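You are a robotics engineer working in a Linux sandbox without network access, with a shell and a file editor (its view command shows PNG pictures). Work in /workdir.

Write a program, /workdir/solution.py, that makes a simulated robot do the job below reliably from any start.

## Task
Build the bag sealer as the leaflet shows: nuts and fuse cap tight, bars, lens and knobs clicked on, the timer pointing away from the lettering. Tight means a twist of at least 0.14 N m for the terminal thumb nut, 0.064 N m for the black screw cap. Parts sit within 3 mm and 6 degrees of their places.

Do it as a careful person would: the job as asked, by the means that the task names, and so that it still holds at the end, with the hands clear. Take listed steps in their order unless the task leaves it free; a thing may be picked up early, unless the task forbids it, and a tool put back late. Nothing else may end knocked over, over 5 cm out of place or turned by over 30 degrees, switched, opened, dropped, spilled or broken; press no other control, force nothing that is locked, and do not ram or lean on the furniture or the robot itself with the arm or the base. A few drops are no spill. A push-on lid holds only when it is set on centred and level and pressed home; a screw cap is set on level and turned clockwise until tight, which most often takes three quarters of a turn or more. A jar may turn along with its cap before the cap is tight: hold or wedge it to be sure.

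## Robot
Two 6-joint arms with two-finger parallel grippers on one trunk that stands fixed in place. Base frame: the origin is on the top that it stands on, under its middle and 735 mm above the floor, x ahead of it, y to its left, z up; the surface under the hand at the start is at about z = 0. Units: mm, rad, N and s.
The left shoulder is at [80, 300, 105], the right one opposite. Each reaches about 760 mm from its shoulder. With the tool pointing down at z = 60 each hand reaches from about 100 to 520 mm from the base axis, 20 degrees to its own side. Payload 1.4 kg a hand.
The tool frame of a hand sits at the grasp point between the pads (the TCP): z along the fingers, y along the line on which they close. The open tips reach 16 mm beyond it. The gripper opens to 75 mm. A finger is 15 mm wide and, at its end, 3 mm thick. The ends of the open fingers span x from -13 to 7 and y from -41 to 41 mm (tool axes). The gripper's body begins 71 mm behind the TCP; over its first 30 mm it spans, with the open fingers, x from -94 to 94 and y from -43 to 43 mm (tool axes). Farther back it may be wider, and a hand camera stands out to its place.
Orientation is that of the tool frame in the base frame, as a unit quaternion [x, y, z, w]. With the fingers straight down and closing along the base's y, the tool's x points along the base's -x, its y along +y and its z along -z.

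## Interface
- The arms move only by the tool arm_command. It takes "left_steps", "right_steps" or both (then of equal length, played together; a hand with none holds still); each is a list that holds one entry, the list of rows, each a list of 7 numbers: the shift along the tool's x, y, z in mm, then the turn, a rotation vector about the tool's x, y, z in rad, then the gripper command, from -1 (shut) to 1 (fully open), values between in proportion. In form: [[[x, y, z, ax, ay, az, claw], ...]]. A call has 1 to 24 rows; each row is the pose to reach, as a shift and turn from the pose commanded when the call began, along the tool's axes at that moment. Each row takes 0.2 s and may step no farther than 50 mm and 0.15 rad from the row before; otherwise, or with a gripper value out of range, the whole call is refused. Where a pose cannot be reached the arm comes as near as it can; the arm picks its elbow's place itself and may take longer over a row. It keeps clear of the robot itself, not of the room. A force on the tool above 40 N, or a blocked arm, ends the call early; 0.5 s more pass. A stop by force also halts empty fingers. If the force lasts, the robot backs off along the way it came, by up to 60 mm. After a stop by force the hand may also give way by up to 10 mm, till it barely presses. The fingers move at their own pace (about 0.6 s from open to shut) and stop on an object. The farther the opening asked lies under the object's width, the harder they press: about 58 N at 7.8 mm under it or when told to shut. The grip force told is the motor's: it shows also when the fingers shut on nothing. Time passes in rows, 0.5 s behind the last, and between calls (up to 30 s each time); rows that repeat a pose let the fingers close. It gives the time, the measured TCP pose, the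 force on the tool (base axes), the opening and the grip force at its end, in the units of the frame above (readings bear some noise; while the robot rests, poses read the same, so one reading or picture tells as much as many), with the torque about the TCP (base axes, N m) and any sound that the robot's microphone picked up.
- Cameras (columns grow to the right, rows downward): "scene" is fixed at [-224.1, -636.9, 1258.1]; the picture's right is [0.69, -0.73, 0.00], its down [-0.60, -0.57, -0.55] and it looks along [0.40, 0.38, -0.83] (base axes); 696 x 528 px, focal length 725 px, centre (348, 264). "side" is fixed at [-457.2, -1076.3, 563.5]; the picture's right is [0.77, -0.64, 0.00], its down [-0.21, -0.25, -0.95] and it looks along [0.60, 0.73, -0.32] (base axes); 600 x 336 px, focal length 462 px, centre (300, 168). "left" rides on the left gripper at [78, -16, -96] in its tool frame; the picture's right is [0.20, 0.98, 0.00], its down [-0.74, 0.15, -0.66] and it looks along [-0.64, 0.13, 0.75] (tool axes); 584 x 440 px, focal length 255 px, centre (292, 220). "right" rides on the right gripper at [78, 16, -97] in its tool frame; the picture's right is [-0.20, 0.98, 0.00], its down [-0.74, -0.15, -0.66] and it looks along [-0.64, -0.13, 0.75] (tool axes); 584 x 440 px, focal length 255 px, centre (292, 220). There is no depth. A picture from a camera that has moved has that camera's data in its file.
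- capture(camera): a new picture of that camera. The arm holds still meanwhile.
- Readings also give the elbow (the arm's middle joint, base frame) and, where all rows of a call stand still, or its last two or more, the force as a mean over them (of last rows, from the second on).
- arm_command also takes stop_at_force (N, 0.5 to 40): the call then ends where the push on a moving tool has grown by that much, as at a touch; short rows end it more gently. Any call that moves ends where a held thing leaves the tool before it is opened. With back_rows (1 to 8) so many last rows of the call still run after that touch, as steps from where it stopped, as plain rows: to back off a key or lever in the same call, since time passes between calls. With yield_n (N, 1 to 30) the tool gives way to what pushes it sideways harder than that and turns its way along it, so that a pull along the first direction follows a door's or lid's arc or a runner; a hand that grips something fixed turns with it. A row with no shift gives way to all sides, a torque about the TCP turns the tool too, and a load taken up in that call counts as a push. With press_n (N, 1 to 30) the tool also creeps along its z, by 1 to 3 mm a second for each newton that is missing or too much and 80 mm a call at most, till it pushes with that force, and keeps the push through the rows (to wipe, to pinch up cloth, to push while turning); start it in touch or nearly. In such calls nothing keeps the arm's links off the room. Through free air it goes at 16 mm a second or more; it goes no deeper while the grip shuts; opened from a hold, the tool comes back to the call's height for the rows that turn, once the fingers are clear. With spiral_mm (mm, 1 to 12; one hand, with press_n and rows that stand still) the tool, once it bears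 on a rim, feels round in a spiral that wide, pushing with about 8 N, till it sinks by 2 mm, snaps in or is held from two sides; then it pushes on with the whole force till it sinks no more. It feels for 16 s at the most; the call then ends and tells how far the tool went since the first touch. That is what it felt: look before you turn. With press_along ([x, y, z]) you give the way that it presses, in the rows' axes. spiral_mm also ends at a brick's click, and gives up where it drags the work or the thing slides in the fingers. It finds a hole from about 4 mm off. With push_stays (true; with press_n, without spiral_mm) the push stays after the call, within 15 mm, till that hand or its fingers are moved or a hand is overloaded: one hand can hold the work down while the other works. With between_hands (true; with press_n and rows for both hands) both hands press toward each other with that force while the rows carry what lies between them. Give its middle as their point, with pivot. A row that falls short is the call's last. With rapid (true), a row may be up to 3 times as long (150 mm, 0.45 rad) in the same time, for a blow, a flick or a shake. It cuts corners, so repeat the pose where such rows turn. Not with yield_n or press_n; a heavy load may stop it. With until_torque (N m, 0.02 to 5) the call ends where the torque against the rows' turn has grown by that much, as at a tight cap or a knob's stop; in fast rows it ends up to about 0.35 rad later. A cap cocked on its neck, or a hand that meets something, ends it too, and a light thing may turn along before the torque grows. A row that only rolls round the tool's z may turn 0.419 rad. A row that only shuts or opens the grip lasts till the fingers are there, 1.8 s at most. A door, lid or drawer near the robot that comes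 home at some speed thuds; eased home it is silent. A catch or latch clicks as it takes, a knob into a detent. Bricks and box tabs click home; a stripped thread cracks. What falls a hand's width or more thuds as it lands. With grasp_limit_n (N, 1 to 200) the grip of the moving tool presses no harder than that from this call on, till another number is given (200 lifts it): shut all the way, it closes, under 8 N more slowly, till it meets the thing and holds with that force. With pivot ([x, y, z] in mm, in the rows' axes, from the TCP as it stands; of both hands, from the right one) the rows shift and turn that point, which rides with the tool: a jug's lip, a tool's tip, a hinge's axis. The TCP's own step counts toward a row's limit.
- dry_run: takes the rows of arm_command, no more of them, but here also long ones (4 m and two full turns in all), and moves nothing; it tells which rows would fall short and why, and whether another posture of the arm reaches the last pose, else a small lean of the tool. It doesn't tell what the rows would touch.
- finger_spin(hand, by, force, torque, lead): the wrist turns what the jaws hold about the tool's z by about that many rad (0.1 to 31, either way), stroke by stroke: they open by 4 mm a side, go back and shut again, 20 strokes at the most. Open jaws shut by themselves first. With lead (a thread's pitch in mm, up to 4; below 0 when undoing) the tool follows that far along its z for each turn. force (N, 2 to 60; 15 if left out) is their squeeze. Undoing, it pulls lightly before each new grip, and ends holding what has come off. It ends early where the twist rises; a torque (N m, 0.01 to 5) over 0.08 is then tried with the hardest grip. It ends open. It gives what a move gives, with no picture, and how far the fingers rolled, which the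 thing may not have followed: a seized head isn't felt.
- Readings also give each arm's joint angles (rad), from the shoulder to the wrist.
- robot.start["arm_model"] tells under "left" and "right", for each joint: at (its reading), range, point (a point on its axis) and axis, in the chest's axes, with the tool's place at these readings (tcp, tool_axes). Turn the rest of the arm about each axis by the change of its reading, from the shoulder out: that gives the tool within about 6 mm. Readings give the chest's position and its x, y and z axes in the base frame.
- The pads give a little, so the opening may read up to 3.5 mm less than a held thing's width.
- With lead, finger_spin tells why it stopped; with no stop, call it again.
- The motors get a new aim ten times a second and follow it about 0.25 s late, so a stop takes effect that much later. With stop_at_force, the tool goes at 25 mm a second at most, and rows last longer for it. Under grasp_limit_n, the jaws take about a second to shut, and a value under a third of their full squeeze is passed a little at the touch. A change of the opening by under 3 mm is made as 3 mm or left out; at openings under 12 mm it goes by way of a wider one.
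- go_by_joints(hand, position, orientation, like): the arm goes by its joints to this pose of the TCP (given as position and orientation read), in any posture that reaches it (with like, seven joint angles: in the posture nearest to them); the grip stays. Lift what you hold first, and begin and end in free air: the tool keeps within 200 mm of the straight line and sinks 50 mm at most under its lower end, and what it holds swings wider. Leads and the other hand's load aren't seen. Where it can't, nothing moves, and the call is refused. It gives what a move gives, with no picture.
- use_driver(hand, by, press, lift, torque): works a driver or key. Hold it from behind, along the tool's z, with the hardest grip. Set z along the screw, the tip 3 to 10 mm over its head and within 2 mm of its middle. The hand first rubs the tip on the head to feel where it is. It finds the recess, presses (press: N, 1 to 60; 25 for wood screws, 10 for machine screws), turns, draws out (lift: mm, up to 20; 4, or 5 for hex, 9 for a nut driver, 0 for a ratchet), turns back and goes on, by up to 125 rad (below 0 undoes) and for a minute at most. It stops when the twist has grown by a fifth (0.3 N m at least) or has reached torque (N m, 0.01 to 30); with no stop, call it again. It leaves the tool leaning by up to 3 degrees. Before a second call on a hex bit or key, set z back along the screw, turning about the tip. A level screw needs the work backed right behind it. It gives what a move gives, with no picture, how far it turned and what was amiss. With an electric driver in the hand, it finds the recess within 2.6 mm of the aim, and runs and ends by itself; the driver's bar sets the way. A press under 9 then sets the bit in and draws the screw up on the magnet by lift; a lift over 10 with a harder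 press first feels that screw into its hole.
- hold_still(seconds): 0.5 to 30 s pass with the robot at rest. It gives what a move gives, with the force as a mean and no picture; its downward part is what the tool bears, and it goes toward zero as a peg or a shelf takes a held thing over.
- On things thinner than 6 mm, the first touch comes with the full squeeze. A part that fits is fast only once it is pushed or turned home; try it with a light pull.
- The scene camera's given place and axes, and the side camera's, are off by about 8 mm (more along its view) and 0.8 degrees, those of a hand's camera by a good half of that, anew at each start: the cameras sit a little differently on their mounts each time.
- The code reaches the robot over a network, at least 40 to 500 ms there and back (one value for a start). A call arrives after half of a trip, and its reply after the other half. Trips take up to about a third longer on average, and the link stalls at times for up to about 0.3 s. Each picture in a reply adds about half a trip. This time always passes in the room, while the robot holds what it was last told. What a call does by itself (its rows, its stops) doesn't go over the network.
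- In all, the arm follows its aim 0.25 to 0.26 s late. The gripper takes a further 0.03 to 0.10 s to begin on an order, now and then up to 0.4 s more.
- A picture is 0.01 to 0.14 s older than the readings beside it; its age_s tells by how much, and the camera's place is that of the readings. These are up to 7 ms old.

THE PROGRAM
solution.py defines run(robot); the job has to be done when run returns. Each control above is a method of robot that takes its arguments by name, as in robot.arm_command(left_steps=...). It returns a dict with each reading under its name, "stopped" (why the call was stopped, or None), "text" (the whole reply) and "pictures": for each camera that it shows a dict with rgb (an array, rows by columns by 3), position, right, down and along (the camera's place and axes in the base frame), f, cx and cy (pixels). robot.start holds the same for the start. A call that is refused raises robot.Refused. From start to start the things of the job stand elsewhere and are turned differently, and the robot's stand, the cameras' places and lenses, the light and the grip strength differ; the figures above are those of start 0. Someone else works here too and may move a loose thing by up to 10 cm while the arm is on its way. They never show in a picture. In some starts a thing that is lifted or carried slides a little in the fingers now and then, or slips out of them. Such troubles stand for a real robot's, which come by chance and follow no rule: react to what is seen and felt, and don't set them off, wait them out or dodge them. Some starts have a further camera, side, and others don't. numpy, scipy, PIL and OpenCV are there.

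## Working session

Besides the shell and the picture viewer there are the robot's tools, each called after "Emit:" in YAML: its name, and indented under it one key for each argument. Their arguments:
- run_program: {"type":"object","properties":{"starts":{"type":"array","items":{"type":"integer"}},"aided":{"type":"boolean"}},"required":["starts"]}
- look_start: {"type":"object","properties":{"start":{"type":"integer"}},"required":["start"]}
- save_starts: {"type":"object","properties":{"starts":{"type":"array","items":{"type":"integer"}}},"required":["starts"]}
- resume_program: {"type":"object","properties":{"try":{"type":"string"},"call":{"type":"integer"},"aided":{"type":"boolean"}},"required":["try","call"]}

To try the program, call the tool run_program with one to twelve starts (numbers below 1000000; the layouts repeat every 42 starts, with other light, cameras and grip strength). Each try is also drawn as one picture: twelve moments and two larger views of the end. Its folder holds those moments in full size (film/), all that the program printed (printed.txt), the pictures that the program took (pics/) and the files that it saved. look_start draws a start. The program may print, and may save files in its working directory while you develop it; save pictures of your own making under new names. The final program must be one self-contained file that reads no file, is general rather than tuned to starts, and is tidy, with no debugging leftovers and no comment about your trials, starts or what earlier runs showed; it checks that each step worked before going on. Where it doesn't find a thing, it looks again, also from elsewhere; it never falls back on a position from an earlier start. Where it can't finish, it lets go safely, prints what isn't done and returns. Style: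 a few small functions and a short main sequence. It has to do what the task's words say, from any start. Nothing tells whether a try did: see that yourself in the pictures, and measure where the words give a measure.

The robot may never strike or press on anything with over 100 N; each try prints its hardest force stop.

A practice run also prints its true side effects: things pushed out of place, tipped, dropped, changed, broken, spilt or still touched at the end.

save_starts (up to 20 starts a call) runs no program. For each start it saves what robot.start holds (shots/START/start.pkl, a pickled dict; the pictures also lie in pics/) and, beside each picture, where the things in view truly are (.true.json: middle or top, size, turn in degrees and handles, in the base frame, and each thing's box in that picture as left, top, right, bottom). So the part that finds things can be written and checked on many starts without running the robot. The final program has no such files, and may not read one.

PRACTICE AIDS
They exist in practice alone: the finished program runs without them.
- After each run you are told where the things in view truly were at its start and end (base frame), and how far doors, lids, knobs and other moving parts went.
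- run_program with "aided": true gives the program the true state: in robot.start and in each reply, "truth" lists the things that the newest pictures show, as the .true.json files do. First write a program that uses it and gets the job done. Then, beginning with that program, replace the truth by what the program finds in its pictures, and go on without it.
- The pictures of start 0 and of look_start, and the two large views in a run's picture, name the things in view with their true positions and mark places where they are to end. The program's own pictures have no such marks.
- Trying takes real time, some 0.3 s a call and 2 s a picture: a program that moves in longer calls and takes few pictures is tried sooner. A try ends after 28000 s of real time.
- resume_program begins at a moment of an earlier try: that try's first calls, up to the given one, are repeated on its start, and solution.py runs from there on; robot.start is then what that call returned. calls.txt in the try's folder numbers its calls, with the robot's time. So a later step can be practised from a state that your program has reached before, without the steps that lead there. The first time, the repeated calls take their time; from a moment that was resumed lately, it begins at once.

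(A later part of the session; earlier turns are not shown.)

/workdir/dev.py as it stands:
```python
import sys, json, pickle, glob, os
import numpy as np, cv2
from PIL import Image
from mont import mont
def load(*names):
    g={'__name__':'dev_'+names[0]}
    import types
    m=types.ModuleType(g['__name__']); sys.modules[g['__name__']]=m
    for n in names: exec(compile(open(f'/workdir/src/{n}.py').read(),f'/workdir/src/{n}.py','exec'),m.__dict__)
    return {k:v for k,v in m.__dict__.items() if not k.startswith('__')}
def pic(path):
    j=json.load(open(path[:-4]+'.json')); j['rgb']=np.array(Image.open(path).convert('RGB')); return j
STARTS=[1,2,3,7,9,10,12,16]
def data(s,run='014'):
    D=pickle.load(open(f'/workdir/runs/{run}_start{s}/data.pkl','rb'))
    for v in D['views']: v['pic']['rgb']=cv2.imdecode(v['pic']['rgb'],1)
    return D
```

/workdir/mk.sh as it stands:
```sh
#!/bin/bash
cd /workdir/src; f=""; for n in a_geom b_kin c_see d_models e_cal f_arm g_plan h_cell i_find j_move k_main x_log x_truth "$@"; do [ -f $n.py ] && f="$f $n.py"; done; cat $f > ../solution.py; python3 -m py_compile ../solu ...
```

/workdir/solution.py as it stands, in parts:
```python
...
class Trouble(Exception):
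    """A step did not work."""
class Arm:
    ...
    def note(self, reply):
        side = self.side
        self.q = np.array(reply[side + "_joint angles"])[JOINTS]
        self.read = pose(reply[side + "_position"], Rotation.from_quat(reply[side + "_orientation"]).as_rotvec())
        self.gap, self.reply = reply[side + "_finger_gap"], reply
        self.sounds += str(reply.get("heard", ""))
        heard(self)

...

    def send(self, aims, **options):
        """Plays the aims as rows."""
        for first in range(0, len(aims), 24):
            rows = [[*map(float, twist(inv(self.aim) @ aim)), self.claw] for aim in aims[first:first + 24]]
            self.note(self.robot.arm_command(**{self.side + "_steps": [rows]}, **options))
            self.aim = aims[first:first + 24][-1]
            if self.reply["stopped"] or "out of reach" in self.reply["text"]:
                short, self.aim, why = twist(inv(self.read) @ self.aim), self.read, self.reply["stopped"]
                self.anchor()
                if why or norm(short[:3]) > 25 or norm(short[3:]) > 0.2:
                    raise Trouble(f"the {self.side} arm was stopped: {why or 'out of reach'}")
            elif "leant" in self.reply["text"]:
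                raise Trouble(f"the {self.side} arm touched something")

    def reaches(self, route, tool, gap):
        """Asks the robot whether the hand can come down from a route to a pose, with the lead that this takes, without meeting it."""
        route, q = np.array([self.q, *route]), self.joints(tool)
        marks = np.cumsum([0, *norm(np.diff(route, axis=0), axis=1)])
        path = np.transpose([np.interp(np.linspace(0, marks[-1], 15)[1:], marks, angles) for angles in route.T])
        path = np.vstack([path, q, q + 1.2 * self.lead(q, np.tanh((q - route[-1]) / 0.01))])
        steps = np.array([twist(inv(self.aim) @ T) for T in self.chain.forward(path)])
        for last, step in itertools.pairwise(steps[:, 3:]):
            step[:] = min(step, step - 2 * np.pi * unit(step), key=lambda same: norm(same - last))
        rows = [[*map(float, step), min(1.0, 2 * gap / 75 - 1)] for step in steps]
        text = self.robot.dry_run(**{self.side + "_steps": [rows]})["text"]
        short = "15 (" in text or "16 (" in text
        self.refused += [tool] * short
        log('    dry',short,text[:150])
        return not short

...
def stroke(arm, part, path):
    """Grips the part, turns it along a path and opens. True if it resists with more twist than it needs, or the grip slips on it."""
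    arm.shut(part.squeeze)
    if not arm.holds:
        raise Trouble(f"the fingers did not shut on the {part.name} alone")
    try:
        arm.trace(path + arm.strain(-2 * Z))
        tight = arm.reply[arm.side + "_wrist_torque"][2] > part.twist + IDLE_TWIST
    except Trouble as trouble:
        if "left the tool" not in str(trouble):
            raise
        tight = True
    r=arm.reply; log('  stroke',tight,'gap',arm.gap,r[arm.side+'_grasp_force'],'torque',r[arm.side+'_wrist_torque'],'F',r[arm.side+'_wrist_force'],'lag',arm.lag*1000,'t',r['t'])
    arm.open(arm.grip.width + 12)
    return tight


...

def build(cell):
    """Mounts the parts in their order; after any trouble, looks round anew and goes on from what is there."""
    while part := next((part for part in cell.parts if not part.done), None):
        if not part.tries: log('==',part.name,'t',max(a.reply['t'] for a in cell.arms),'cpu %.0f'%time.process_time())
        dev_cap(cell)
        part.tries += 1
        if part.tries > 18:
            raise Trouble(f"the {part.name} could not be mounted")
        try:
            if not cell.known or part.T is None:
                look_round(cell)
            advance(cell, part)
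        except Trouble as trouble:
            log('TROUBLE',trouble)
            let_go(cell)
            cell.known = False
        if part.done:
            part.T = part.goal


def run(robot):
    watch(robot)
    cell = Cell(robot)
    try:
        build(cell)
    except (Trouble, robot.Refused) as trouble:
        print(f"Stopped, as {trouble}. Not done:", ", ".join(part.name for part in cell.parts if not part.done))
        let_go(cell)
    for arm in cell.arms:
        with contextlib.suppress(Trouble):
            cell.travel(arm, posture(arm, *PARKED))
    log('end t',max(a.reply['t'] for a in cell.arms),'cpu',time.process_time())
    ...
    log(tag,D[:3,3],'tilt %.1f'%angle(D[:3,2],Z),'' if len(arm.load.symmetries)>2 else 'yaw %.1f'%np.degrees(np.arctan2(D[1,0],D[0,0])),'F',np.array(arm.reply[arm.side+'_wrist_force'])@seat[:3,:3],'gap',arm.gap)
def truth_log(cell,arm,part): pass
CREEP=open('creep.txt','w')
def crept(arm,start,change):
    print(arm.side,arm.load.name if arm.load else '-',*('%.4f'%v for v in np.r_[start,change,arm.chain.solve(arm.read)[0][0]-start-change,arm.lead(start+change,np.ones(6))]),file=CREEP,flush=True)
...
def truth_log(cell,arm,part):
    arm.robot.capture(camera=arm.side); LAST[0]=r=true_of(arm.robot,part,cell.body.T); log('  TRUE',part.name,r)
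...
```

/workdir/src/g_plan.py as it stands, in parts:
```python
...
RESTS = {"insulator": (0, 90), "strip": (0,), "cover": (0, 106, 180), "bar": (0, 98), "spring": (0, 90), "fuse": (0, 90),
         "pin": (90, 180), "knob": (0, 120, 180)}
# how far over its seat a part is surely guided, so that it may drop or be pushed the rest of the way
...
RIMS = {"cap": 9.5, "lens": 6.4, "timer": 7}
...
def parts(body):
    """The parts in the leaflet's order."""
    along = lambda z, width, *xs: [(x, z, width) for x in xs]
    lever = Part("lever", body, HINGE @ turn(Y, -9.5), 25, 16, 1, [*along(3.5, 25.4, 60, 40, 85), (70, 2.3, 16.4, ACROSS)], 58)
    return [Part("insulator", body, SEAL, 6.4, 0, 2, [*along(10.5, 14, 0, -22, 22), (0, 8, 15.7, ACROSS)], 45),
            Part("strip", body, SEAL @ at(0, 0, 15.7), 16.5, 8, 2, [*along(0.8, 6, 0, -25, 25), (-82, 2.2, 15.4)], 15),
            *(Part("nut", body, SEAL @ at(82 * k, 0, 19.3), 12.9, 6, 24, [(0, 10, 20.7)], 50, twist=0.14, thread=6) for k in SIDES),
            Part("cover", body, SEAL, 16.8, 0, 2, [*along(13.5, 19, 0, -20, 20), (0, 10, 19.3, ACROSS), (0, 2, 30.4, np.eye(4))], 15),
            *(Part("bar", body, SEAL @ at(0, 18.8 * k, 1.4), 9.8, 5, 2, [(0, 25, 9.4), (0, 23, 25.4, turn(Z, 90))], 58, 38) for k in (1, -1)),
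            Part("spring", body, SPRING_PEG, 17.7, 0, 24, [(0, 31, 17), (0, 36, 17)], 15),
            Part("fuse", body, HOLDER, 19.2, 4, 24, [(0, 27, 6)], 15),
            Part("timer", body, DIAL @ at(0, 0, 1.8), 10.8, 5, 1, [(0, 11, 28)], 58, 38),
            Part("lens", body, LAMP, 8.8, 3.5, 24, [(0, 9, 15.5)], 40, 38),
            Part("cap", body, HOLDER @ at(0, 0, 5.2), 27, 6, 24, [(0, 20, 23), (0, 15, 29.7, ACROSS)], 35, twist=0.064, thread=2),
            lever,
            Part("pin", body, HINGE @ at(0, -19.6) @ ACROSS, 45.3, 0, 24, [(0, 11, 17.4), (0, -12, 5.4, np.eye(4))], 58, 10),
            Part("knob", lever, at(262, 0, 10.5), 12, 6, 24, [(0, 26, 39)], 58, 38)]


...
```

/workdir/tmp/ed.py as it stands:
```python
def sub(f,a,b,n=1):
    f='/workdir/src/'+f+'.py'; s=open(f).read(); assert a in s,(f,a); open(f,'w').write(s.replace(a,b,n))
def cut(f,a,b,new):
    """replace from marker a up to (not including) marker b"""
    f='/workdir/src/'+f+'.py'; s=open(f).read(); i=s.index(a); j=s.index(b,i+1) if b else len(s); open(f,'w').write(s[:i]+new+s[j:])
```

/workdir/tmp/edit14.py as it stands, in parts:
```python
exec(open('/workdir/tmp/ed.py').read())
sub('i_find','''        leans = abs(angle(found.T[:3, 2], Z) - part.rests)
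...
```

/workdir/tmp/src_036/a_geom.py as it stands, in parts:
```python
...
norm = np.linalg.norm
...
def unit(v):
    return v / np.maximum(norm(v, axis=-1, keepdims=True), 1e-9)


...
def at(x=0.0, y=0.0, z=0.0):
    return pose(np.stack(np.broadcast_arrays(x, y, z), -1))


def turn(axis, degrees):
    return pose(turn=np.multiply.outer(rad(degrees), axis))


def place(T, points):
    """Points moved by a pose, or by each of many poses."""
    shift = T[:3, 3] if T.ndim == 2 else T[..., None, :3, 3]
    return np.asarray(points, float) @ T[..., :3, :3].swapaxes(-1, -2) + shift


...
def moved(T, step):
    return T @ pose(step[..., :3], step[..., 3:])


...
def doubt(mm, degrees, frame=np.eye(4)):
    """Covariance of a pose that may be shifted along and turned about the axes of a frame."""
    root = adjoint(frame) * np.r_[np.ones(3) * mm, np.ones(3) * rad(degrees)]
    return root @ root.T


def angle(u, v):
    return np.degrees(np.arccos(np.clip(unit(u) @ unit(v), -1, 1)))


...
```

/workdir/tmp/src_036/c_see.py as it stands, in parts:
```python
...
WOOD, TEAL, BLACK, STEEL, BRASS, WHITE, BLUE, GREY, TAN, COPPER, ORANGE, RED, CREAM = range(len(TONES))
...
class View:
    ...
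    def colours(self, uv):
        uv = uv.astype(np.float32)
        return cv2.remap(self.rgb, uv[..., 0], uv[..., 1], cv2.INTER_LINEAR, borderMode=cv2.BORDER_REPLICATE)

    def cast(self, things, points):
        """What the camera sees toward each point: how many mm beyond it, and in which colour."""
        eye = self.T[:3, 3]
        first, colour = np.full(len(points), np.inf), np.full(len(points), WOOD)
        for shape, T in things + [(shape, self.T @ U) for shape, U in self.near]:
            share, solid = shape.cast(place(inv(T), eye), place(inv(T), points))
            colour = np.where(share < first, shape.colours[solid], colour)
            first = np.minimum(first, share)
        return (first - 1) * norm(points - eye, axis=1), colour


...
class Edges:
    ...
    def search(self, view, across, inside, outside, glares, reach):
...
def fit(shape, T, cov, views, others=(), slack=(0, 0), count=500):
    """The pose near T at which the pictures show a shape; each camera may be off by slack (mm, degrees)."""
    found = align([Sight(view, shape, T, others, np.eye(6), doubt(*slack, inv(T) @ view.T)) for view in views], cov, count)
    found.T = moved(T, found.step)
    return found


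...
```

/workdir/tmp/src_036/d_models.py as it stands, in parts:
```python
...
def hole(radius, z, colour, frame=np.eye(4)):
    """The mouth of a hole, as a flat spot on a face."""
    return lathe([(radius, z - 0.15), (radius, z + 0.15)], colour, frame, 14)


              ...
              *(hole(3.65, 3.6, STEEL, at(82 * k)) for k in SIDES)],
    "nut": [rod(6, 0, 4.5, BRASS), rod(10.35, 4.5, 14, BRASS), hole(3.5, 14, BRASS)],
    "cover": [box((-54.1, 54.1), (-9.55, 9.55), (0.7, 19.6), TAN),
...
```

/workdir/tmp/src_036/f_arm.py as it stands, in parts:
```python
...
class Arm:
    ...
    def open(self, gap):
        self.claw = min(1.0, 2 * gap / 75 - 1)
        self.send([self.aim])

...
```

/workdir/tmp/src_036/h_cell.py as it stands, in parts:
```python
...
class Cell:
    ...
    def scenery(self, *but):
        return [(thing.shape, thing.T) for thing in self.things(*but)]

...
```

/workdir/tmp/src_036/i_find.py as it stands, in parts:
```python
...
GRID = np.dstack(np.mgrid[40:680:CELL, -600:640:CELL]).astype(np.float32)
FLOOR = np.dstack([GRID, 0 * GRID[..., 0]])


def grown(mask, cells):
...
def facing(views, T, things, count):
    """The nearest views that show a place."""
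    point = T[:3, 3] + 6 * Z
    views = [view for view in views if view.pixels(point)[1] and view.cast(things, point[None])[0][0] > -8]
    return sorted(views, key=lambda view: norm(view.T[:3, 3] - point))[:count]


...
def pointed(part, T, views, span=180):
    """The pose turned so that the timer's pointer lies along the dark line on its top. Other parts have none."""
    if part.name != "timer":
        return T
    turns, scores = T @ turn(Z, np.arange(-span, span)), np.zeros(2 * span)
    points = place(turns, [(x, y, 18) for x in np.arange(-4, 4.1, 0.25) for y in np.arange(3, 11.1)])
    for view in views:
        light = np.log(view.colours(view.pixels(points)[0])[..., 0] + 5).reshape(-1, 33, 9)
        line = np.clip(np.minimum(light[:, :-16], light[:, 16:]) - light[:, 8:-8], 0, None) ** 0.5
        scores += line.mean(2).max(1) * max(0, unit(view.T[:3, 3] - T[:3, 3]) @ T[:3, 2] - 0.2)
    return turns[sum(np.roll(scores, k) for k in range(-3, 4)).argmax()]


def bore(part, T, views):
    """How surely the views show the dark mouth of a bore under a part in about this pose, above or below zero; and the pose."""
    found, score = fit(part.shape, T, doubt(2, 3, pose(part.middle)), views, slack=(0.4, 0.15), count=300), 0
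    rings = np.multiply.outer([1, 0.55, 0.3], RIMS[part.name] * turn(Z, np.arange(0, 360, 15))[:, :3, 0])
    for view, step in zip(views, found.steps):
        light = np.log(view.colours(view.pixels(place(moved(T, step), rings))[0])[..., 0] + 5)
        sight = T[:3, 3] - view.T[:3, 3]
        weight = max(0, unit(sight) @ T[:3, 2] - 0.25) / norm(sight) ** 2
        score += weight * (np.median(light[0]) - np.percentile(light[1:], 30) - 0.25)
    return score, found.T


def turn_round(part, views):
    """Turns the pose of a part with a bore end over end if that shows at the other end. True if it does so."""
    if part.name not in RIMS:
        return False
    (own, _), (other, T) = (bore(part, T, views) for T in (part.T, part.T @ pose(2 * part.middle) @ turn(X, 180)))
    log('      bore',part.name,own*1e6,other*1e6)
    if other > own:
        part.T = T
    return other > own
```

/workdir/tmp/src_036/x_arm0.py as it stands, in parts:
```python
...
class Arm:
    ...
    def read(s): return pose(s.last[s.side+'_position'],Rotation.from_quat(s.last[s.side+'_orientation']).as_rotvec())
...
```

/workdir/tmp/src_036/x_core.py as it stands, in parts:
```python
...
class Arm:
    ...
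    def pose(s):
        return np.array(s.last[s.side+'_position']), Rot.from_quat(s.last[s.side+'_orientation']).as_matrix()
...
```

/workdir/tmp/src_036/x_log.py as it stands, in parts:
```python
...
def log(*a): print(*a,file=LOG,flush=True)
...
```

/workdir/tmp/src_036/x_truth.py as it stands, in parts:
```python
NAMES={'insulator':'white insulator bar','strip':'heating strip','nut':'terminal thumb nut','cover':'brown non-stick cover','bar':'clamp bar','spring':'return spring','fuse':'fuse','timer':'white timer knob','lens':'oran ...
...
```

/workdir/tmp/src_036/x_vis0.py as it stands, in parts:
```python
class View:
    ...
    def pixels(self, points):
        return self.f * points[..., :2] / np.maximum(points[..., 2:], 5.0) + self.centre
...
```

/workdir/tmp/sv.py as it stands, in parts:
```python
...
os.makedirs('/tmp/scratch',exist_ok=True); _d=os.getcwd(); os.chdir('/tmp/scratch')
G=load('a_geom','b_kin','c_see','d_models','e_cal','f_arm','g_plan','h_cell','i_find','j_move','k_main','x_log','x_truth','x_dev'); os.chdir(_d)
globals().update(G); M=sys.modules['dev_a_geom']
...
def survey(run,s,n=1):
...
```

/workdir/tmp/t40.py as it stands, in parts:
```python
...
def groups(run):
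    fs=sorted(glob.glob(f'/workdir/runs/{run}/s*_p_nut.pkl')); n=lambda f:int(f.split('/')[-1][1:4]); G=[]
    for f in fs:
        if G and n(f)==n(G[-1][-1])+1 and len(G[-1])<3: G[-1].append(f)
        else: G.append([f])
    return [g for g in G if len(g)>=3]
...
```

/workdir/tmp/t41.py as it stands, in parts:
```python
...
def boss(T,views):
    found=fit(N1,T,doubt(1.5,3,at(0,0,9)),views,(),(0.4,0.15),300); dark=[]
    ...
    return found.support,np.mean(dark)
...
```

```bash
cd /workdir && python3 - <<'E'
exec(open('/workdir/tmp/ed.py').read())
sub('d_models','hole(3.5, 14, BRASS)],','hole(3.5, 0, BRASS), hole(3.5, 14, BRASS)],')
cut('i_find','def turn_round',None,'''def boss(part, T, views):
    """How well the views bear out a nut in about this pose, by its edges and by the dark bore in its nearer end; and the pose."""
    found = fit(part.shape, T, doubt(1.5, 3, pose(part.middle)), views, slack=(0.4, 0.15), count=300)
    rings, score = np.multiply.outer([4.6, 1.8, 0.9], CIRCLE), found.support
    for view, step in zip(views, found.steps):
        end_on = unit(view.T[:3, 3] - T[:3, 3]) @ T[:3, 2]
        light = view.brightness(place(moved(T, step), rings + 14 * (end_on > 0) * Z))
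        score += 0.15 * np.clip(3 * abs(end_on) - 0.75, 0, 1) * (np.median(light[0]) - np.median(light[1:])) / len(views)
    return score, found.T


def turn_round(part, views):
    """Turns the pose of a part end over end if its bore or boss shows at the other end. True if it does so."""
    if part.name not in (*RIMS, "nut"):
        return False
    judge, centre = (boss, 9.25 * Z) if part.name == "nut" else (bore, part.middle)
    (own, _), (other, T) = (judge(part, T, views) for T in (part.T, part.T @ pose(2 * centre) @ turn(X, 180)))
    log('      bore',part.name,'%.3g %.3g'%(own,other))
    if other > own:
        part.T = T
    return other > own
''')
sub('i_find','''RIMS[part.name] * turn(Z, np.arange(0, 360, 15))[:, :3, 0])''','''RIMS[part.name] * CIRCLE)''')
sub('i_find','''light = np.log(view.colours(view.pixels(place(moved(T, step), rings))[0])[..., 0] + 5)''','''light = view.brightness(place(moved(T, step), rings))''')
sub('i_find','''np.log(view.colours(view.pixels(points)[0])[..., 0] + 5).reshape''','''view.brightness(points).reshape''')
sub('i_find','''FLOOR = np.dstack([GRID, 0 * GRID[..., 0]])
''','''FLOOR = np.dstack([GRID, 0 * GRID[..., 0]])
CIRCLE = turn(Z, np.arange(0, 360, 15))[:, :3, 0]
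''')
sub('c_see','''    def cast(self, things, points):
        """What the camera''','''    def brightness(self, points):
        return np.log(self.colours(self.pixels(points)[0])[..., 0] + 5)

    def cast(self, things, points):
        """What the camera''')
sub('g_plan','"knob": (0, 120, 180)','"knob": (0, 66, 180)')
sub('g_plan','[(0, 10, 20.7)], 50','[(0, 10, 20.7), (0, 6, 20.7)], 50')
E
./mk.sh; cd tmp; cat > t42.py <<'E'
from sv import *
import glob,re
def one(f):
    run,s,n=re.search(r'/(\d+)_start(\d+)/survey(\d+)',f).groups(); c=survey(run,int(s),int(n)); out=[]
    L=[t for t in c.truth if t['name']==NAMES['nut']]
    for p in c.parts[2:4]:
        if p.done or p.T is None: continue
        m=place(p.T,p.middle); t=min(L,key=lambda t:norm(t['centre']-m)) if L else dict(tilt=-1)
        V=facing(c.views,p.T@pose(p.middle),c.scenery(p),6)
        (a,_),(b,T)=(boss(p,U,V) for U in (p.T,p.T@at(0,0,18.5)@turn(X,180)))
        tilt=angle(p.T[:3,2],Z)
        out.append((b-a,'%s:%s:%s believed %.0f true %d %s  z %.1f->%.1f'%(run,s,n,tilt,t['tilt'],'WRONG' if abs(tilt-t['tilt'])>60 else '',m[2],place(T,p.middle)[2])))
    return out
if __name__=='__main__':
    import multiprocessing
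    F=sorted(glob.glob('/workdir/runs/03[4567]_*/survey1.pkl')+[f for s in (15,18,21,3) for f in glob.glob(f'/workdir/runs/037_start{s}/survey[2-9].pkl')])
    with multiprocessing.Pool(2) as P: R=sorted(sum(P.map(one,F),[]),reverse=True)
    print(len(R))
    for k,r in enumerate(R):
        if k<24 or 'WRONG' in r[1]: print('%+.3f'%r[0],r[1])
E
OMP_NUM_THREADS=1 python3 t42.py
```

```text
113
+0.195 037:18:2 believed 42 true 134 WRONG  z 10.3->12.9
+0.148 037:18:3 believed 40 true 132 WRONG  z 9.6->12.1
+0.075 037:21:7 believed 1 true 180 WRONG  z 84.4->88.4
+0.052 037:21:6 believed 0 true 180 WRONG  z 13.0->12.9
+0.051 037:15:2 believed 0 true 180 WRONG  z 7.0->10.5
+0.031 037:15:3 believed 2 true 180 WRONG  z 84.0->88.2
-0.002 037:18:4 believed 16 true 180 WRONG  z 83.8->87.6
-0.008 037:3:3 believed 90 true 90   z 10.4->10.2
-0.024 035:45:1 believed 0 true 46   z 7.0->10.0
-0.040 037:21:4 believed 180 true 180   z 13.0->7.2
-0.045 037:3:2 believed 90 true 90   z 10.4->11.0
-0.048 037:21:3 believed 180 true 180   z 13.0->7.2
-0.078 037:21:2 believed 180 true 180   z 13.0->7.3
-0.079 036:46:1 believed 26 true 27   z 8.7->10.9
-0.081 037:21:5 believed 180 true 180   z 13.0->7.3
-0.092 037:3:1 believed 47 true 46   z 9.7->10.3
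-0.103 036:87:1 believed 45 true 46   z 10.3->10.8
-0.103 035:52:1 believed 26 true 28   z 8.6->11.2
-0.109 034:31:1 believed 25 true 27   z 8.9->12.5
-0.116 034:39:1 believed 45 true 46   z 8.4->9.8
-0.116 035:49:1 believed 24 true 26   z 9.5->12.4
-0.128 036:56:1 believed 26 true 27   z 8.7->11.5
-0.128 035:44:1 believed 26 true 27   z 8.5->11.0
-0.131 036:54:1 believed 90 true 90   z 10.4->10.3
```

```bash
cd /workdir && cat src/a_geom.py src/b_kin.py src/e_cal.py
```

```text
"""Builds the bag sealer with two soft arms, guided by the hand cameras."""
import contextlib
import copy
import functools
import itertools
from dataclasses import dataclass

import cv2
import numpy as np
from scipy.linalg import block_diag
from scipy.spatial import ConvexHull
from scipy.spatial.transform import Rotation

# ---------------------------------------------------------------- poses (4 x 4, mm)

X, Y, Z = np.eye(3)
rad = np.radians
norm = np.linalg.norm
inv = np.linalg.inv


def unit(v):
    return v / np.maximum(norm(v, axis=-1, keepdims=True), 1e-9)


def pose(shift=(0, 0, 0), turn=(0, 0, 0)):
    """A pose from a shift and a rotation vector, or many from many."""
    shift, turn = np.broadcast_arrays(shift, np.asarray(turn, float))
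    T = np.zeros(shift.shape[:-1] + (4, 4))
    T[..., :3, :3] = Rotation.from_rotvec(turn.reshape(-1, 3).copy()).as_matrix().reshape(turn.shape + (3,))
    T[..., :3, 3], T[..., 3, 3] = shift, 1
    return T


def at(x=0.0, y=0.0, z=0.0):
    return pose(np.stack(np.broadcast_arrays(x, y, z), -1))


def turn(axis, degrees):
    return pose(turn=np.multiply.outer(rad(degrees), axis))


def place(T, points):
    """Points moved by a pose, or by each of many poses."""
    shift = T[:3, 3] if T.ndim == 2 else T[..., None, :3, 3]
    return np.asarray(points, float) @ T[..., :3, :3].swapaxes(-1, -2) + shift


def twist(T):
    """Shift and rotation vector of a pose: the reverse of pose()."""
    return np.r_[T[:3, 3], Rotation.from_matrix(T[:3, :3]).as_rotvec()]


def moved(T, step):
    return T @ pose(step[..., :3], step[..., 3:])


def adjoint(T):
    """Takes a twist from the frame T to the frame that T is given in."""
    R = T[..., :3, :3]
    return np.block([[R, np.cross(T[..., :3, 3:], R, axis=-2)], [np.zeros_like(R), R]])


def doubt(mm, degrees, frame=np.eye(4)):
    """Covariance of a pose that may be shifted along and turned about the axes of a frame."""
    root = adjoint(frame) * np.r_[np.ones(3) * mm, np.ones(3) * rad(degrees)]
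    return root @ root.T


def angle(u, v):
    return np.degrees(np.arccos(np.clip(unit(u) @ unit(v), -1, 1)))


# ---------------------------------------------------------------- shapes made of convex solids

class Solid:
    """The convex hull of some points, in one of the colours."""

    def __init__(self, points, colour):
        self.points, self.colour = np.asarray(points, float), colour
        hull = ConvexHull(self.points)
        face, corner = np.nonzero(hull.neighbors > np.arange(len(hull.neighbors))[:, None])
        normals = np.stack([hull.equations[face, :3], hull.equations[hull.neighbors[face, corner], :3]], 1)
        ends = np.stack([hull.simplices[face, (corner + k) % 3] for k in (1, 2)], 1)
        bent = (normals[:, 0] * normals[:, 1]).sum(1) < 0.99999
        self.ends, self.normals = ends[bent], normals[bent]
        self.planes = np.unique(hull.equations.round(5), axis=0)
        a, b = self.points[self.ends.T]
        offsets = self.points - a[:, None]
        in_face = abs(self.normals @ offsets.swapaxes(1, 2)) < 0.01
        self.broad = (in_face & (norm(np.cross(offsets, unit(b - a)[:, None]), axis=2) > 9)[:, None]).any(2)


def box(xs, ys, zs, colour, fillet=0.0, frame=np.eye(4)):
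    corners = np.array(list(itertools.product(xs, ys, zs)), float)
    if fillet:
        out = np.sign(corners - corners.mean(0))
        ball = unit(np.array([d for d in itertools.product((0, 1), repeat=3) if any(d)], float))
        corners = (corners[:, None] + fillet * out[:, None] * (ball - 1)).reshape(-1, 3)
    return Solid(place(frame, corners), colour)


def lathe(profile, colour, frame=np.eye(4), sides=20):
    """A solid of revolution about the frame's z, from (radius, z) pairs."""
    a = np.arange(sides) * 2 * np.pi / sides
    grow = 1 + (np.pi / sides) ** 2 / 3
    rings = [np.c_[grow * r * np.cos(a), grow * r * np.sin(a), np.full(sides, z)] for r, z in profile]
    return Solid(place(frame, np.vstack(rings)), colour)


def rod(radius, z0, z1, colour, frame=np.eye(4)):
    return lathe([(radius, z0), (radius, z1)], colour, frame, 12 if radius < 4 else 20)


class Shape:
    """A rigid thing made of solids, in its own frame."""

    def __init__(self, solids):
        self.solids = solids
        self.points = np.vstack([s.points for s in solids])
        first = np.cumsum([0] + [len(s.points) for s in solids])
        self.ends = np.vstack([s.ends + k for s, k in zip(solids, first)])
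        self.normals = np.vstack([s.normals for s in solids])
        self.broad = np.vstack([s.broad for s in solids])
        self.owner = np.concatenate([np.full(len(s.ends), k) for k, s in enumerate(solids)])
        self.colours = np.array([s.colour for s in solids])
        self.crease = (self.normals[:, 0] * self.normals[:, 1]).sum(1) < 0.6
        self.lo = np.array([s.points.min(0) for s in solids])
        self.hi = np.array([s.points.max(0) for s in solids])

    def cast(self, eye, targets):
        """Where the rays from eye first hit (1 is at the target), and which solid."""
        rays = targets - eye
        first, hit = np.full(len(rays), np.inf), np.full(len(rays), -1)
        slope = 1 / np.where(np.abs(rays) < 1e-9, 1e-9, rays)
        a, b = (self.lo - eye)[:, None] * slope, (self.hi - eye)[:, None] * slope
        near = np.minimum(a, b).max(2) <= np.maximum(a, b).min(2)
        for k in np.flatnonzero(near.any(1)):
            planes, i = self.solids[k].planes, np.flatnonzero(near[k])
            rate = rays[i] @ planes[:, :3].T
            t = -(planes[:, :3] @ eye + planes[:, 3]) / np.where(np.abs(rate) < 1e-9, 1e-9, rate)
            enter = np.where(rate < -1e-9, t, -np.inf).max(1)
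            good = (enter <= np.where(rate >= -1e-9, t, np.inf).min(1)) & (enter > 0) & (enter < first[i])
            first[i[good]], hit[i[good]] = enter[good], k
        return first, hit

    def sample(self, spacing):
        """Points along the edges."""
        a, b = self.points[self.ends.T]
        counts = np.ceil(norm(b - a, axis=1) / spacing).astype(int) + 1
        points = np.vstack([np.linspace(p, q, n) for p, q, n in zip(a, b, counts)])
        return points[np.unique(np.round(points * 2 / spacing), axis=0, return_index=True)[1]]


# ---------------------------------------------------------------- kinematics

JOINTS = [0, 1, 3, 4, 5, 6]
DOWN = turn(Y, 180)


class Chain:
    """One arm: a swivel, three parallel joints and a wrist of two crossing axes."""

    def __init__(self, model, chest):
        self.zero = np.array(model["at"])[JOINTS]
        self.limits = np.array(model["range"])[JOINTS]
        self.axes = unit(np.array(model["axis"])[JOINTS])
        self.points = np.array(model["point"])[JOINTS] + chest
        self.tool = pose(np.add(model["tcp"], chest), Rotation.from_matrix(np.transpose(model["tool_axes"])).as_rotvec())
        square = np.r_[0, self.zero[1:4], np.pi / 2, 0]
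        self.tool, self.axes, self.points = self.links(square)
        self.zero = square
        along = np.linalg.lstsq(np.c_[self.axes[4], -self.axes[5]], self.points[5] - self.points[4], rcond=None)[0]
        self.wrist = self.points[4] + along[0] * self.axes[4]

    def links(self, q):
        """The tool's pose, and each joint's axis and a point on it."""
        T, axes, points = np.broadcast_to(np.eye(4), q.shape[:-1] + (4, 4)), [], []
        for axis, point, change in zip(self.axes, self.points, (q - self.zero).T):
            axes.append(T[..., :3, :3] @ axis)
            points.append(T[..., :3, :3] @ point + T[..., :3, 3])
            T = T @ pose(point, np.multiply.outer(change, axis)) @ pose(-point)
        return T @ self.tool, np.stack(axes, -2), np.stack(points, -2)

    def jacobian(self, q):
        """Twist of the tool, in its own axes, for each joint."""
        T, axes, points = self.links(q)
        R = T[..., :3, :3]
        return np.concatenate([np.cross(axes, T[..., None, :3, 3] - points) @ R, axes @ R], -1).swapaxes(-1, -2)

    def forward(self, q):
        return self.links(q)[0]

    def solve(self, poses):
        """Joint angles for many poses, and how far each is inside the joints' ranges."""
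        M = np.reshape(poses, (-1, 4, 4)) @ inv(self.tool)
        wrist = M[:, :3, :3] @ self.wrist + M[:, :3, 3]
        out = wrist - self.points[0]
        swivel = np.arctan2(out[:, 1], out[:, 0])
        R = (pose(turn=np.outer(-swivel, Z)) @ M)[:, :3, :3]
        basis = Rotation.from_matrix(np.c_[self.axes[4], self.axes[1], np.cross(self.axes[4], self.axes[1])])
        pitch, lean, roll = (basis.inv() * Rotation.from_matrix(R) * basis).as_euler("YXZ").T
        flat = lambda v: v[..., 0] - 1j * v[..., 2]
        shoulder, elbow, hand = flat(self.points[1:4] - self.points[0])
        reach = np.hypot(out[:, 0], out[:, 1]) - 1j * out[:, 2] - shoulder
        reach -= (flat(self.wrist - self.points[0]) - hand) * np.exp(1j * pitch)
        upper, fore = elbow - shoulder, hand - elbow
        cosine = (abs(reach) ** 2 - abs(upper) ** 2 - abs(fore) ** 2) / (2 * abs(upper * fore))
        bend = np.arccos(np.clip(cosine, -1, 1)) - np.angle(fore / upper)
        lift = np.angle(reach / (upper + fore * np.exp(1j * bend)))
        roll *= np.sign(basis.apply(Z) @ self.axes[5])
        q = self.zero + np.c_[swivel * self.axes[0, 2], lift, bend, pitch - lift - bend, lean, roll]
        room = np.minimum(q - self.limits[:, 0], self.limits[:, 1] - q).min(1)
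        return q, np.minimum(room, 3 * (1 - abs(cosine)))


# ---------------------------------------------------------------- calibration of the arms on the things that stand still

FLAW_MEAN = np.r_[np.zeros(6), 0.006, 0.005, 0.014, 0, 0, -1, 0, -0.013, 0, np.zeros(6)]
FLAW_SIZE = np.r_[0.02, 0.01, 0.01, 0.035, 0.03, 0.04, [0.008] * 3, 5, 2.5, 1.2, 0.006, 0.006, 0.004, [0.7] * 3, [0.004] * 3]
PLAY = np.array([3.4, 1.2, 1.0, 1.2, 1.5, 2.3]) / 1000


def flaw_slopes(chain, q):
    """How joint offsets, sag and a displaced base or hand put the tool off its reading."""
    T, axes, points = chain.links(q)
    J = chain.jacobian(q)
    lever = (np.cross(Z, T[..., None, :3, 3] - points) * axes).sum(-1)[..., None, :] / 300
    return np.concatenate([J, (J * lever)[..., 1:4], adjoint(inv(T) @ at(*chain.points[0, :2])), 0 * J + np.eye(6)], -1)
```

```bash
cd /workdir && python3 - <<'E'
exec(open('/workdir/tmp/ed.py').read())
sub('f_arm','''    def send(self, aims, **options):''','''    def ask(self, control, rows, **options):
        try:
            return control(**{self.side + "_steps": [rows]}, **options)
        except self.robot.Refused as refusal:
            raise Trouble(f"the {self.side} arm refused a move: {refusal}") from refusal

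    def send(self, aims, **options):''')
sub('f_arm','''self.note(self.robot.arm_command(**{self.side + "_steps": [rows]}, **options))''','''self.note(self.ask(self.robot.arm_command, rows, **options))''')
sub('f_arm','''self.robot.dry_run(**{self.side + "_steps": [rows]})["text"]''','''self.ask(self.robot.dry_run, rows)["text"]''')
sub('k_main','except (Trouble, robot.Refused) as trouble:','except Trouble as trouble:')
sub('k_main','''            log('TROUBLE',trouble)
''','''            log('TROUBLE',trouble)
            print(f"Looking round anew, as {trouble}.")
''')
sub('k_main','''        build(cell)
    except''','''        build(cell)
        print("The sealer is built.")
    except''')
sub('x_truth','''def truth_log(cell,arm,part):
''','''def truth_log(cell,arm,part):
    if not arm.robot.truth: return
''')
E
cat > mkfinal.py <<'E'
"""Builds the tidy solution from src/ by dropping the development lines."""
import ast, builtins, re, symtable, sys
DEV = r"\s*(if found: |if not part\.tries: |r=arm\.reply; )?(log|snap|state|crept|nudged|heard|truth_log|dev_report|dev_cap|watch)\("
text = "".join(open(f"/workdir/src/{n}.py").read() for n in "a_geom b_kin c_see d_models e_cal f_arm g_plan h_cell i_find j_move k_main".split())
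text = "".join(line for line in text.splitlines(True) if not re.match(DEV, line))
out = sys.argv[1] if len(sys.argv) > 1 else "/workdir/solution.py"
open(out, "w").write(text)
top = symtable.symtable(text, out, "exec")
known = {s.get_name() for s in top.get_symbols() if s.is_assigned() or s.is_imported()} | set(dir(builtins))
def walk(t):
    for s in t.get_symbols():
        if s.is_global() and s.is_referenced() and s.get_name() not in known: print("UNDEFINED", s.get_name(), t.get_name())
    for c in t.get_children(): walk(c)
walk(top)
words = re.findall(r"[A-Za-z_]\w*", text)
for node in ast.walk(ast.parse(text)):
    name = node.name if isinstance(node, (ast.FunctionDef, ast.ClassDef)) else node.id if isinstance(node, ast.Name) and isinstance(node.ctx, ast.Store) else node.attr if isinstance(node, ast.Attribute) and isinstance(node.ctx, ast.Store) else None
    if name and words.count(name) < 2 and name not in ("run", "__init__"): print("UNUSED", name)
print(len(text.splitlines()), "lines; longest", max(map(len, text.splitlines())))
E
python3 mkfinal.py tmp/final.py; grep -n "log\b\|truth\|snap\|DEG\|time\." tmp/final.py | cut -c1-150; ./mk.sh; cp -r src tmp/src_038
```

```text
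1933 lines; longest 160
253:    red, green, blue = np.log(pixels + 12).T
280:        return np.log(self.colours(self.pixels(points)[0])[..., 0] + 5)
595:        return max(self.sounds.rfind("snap"), self.sounds.rfind("click")) > self.sounds.rfind("pop")
1349:    blue, view = np.log(view.rgb[..., 2:].repeat(3, 2) + 15), copy.copy(view)
```

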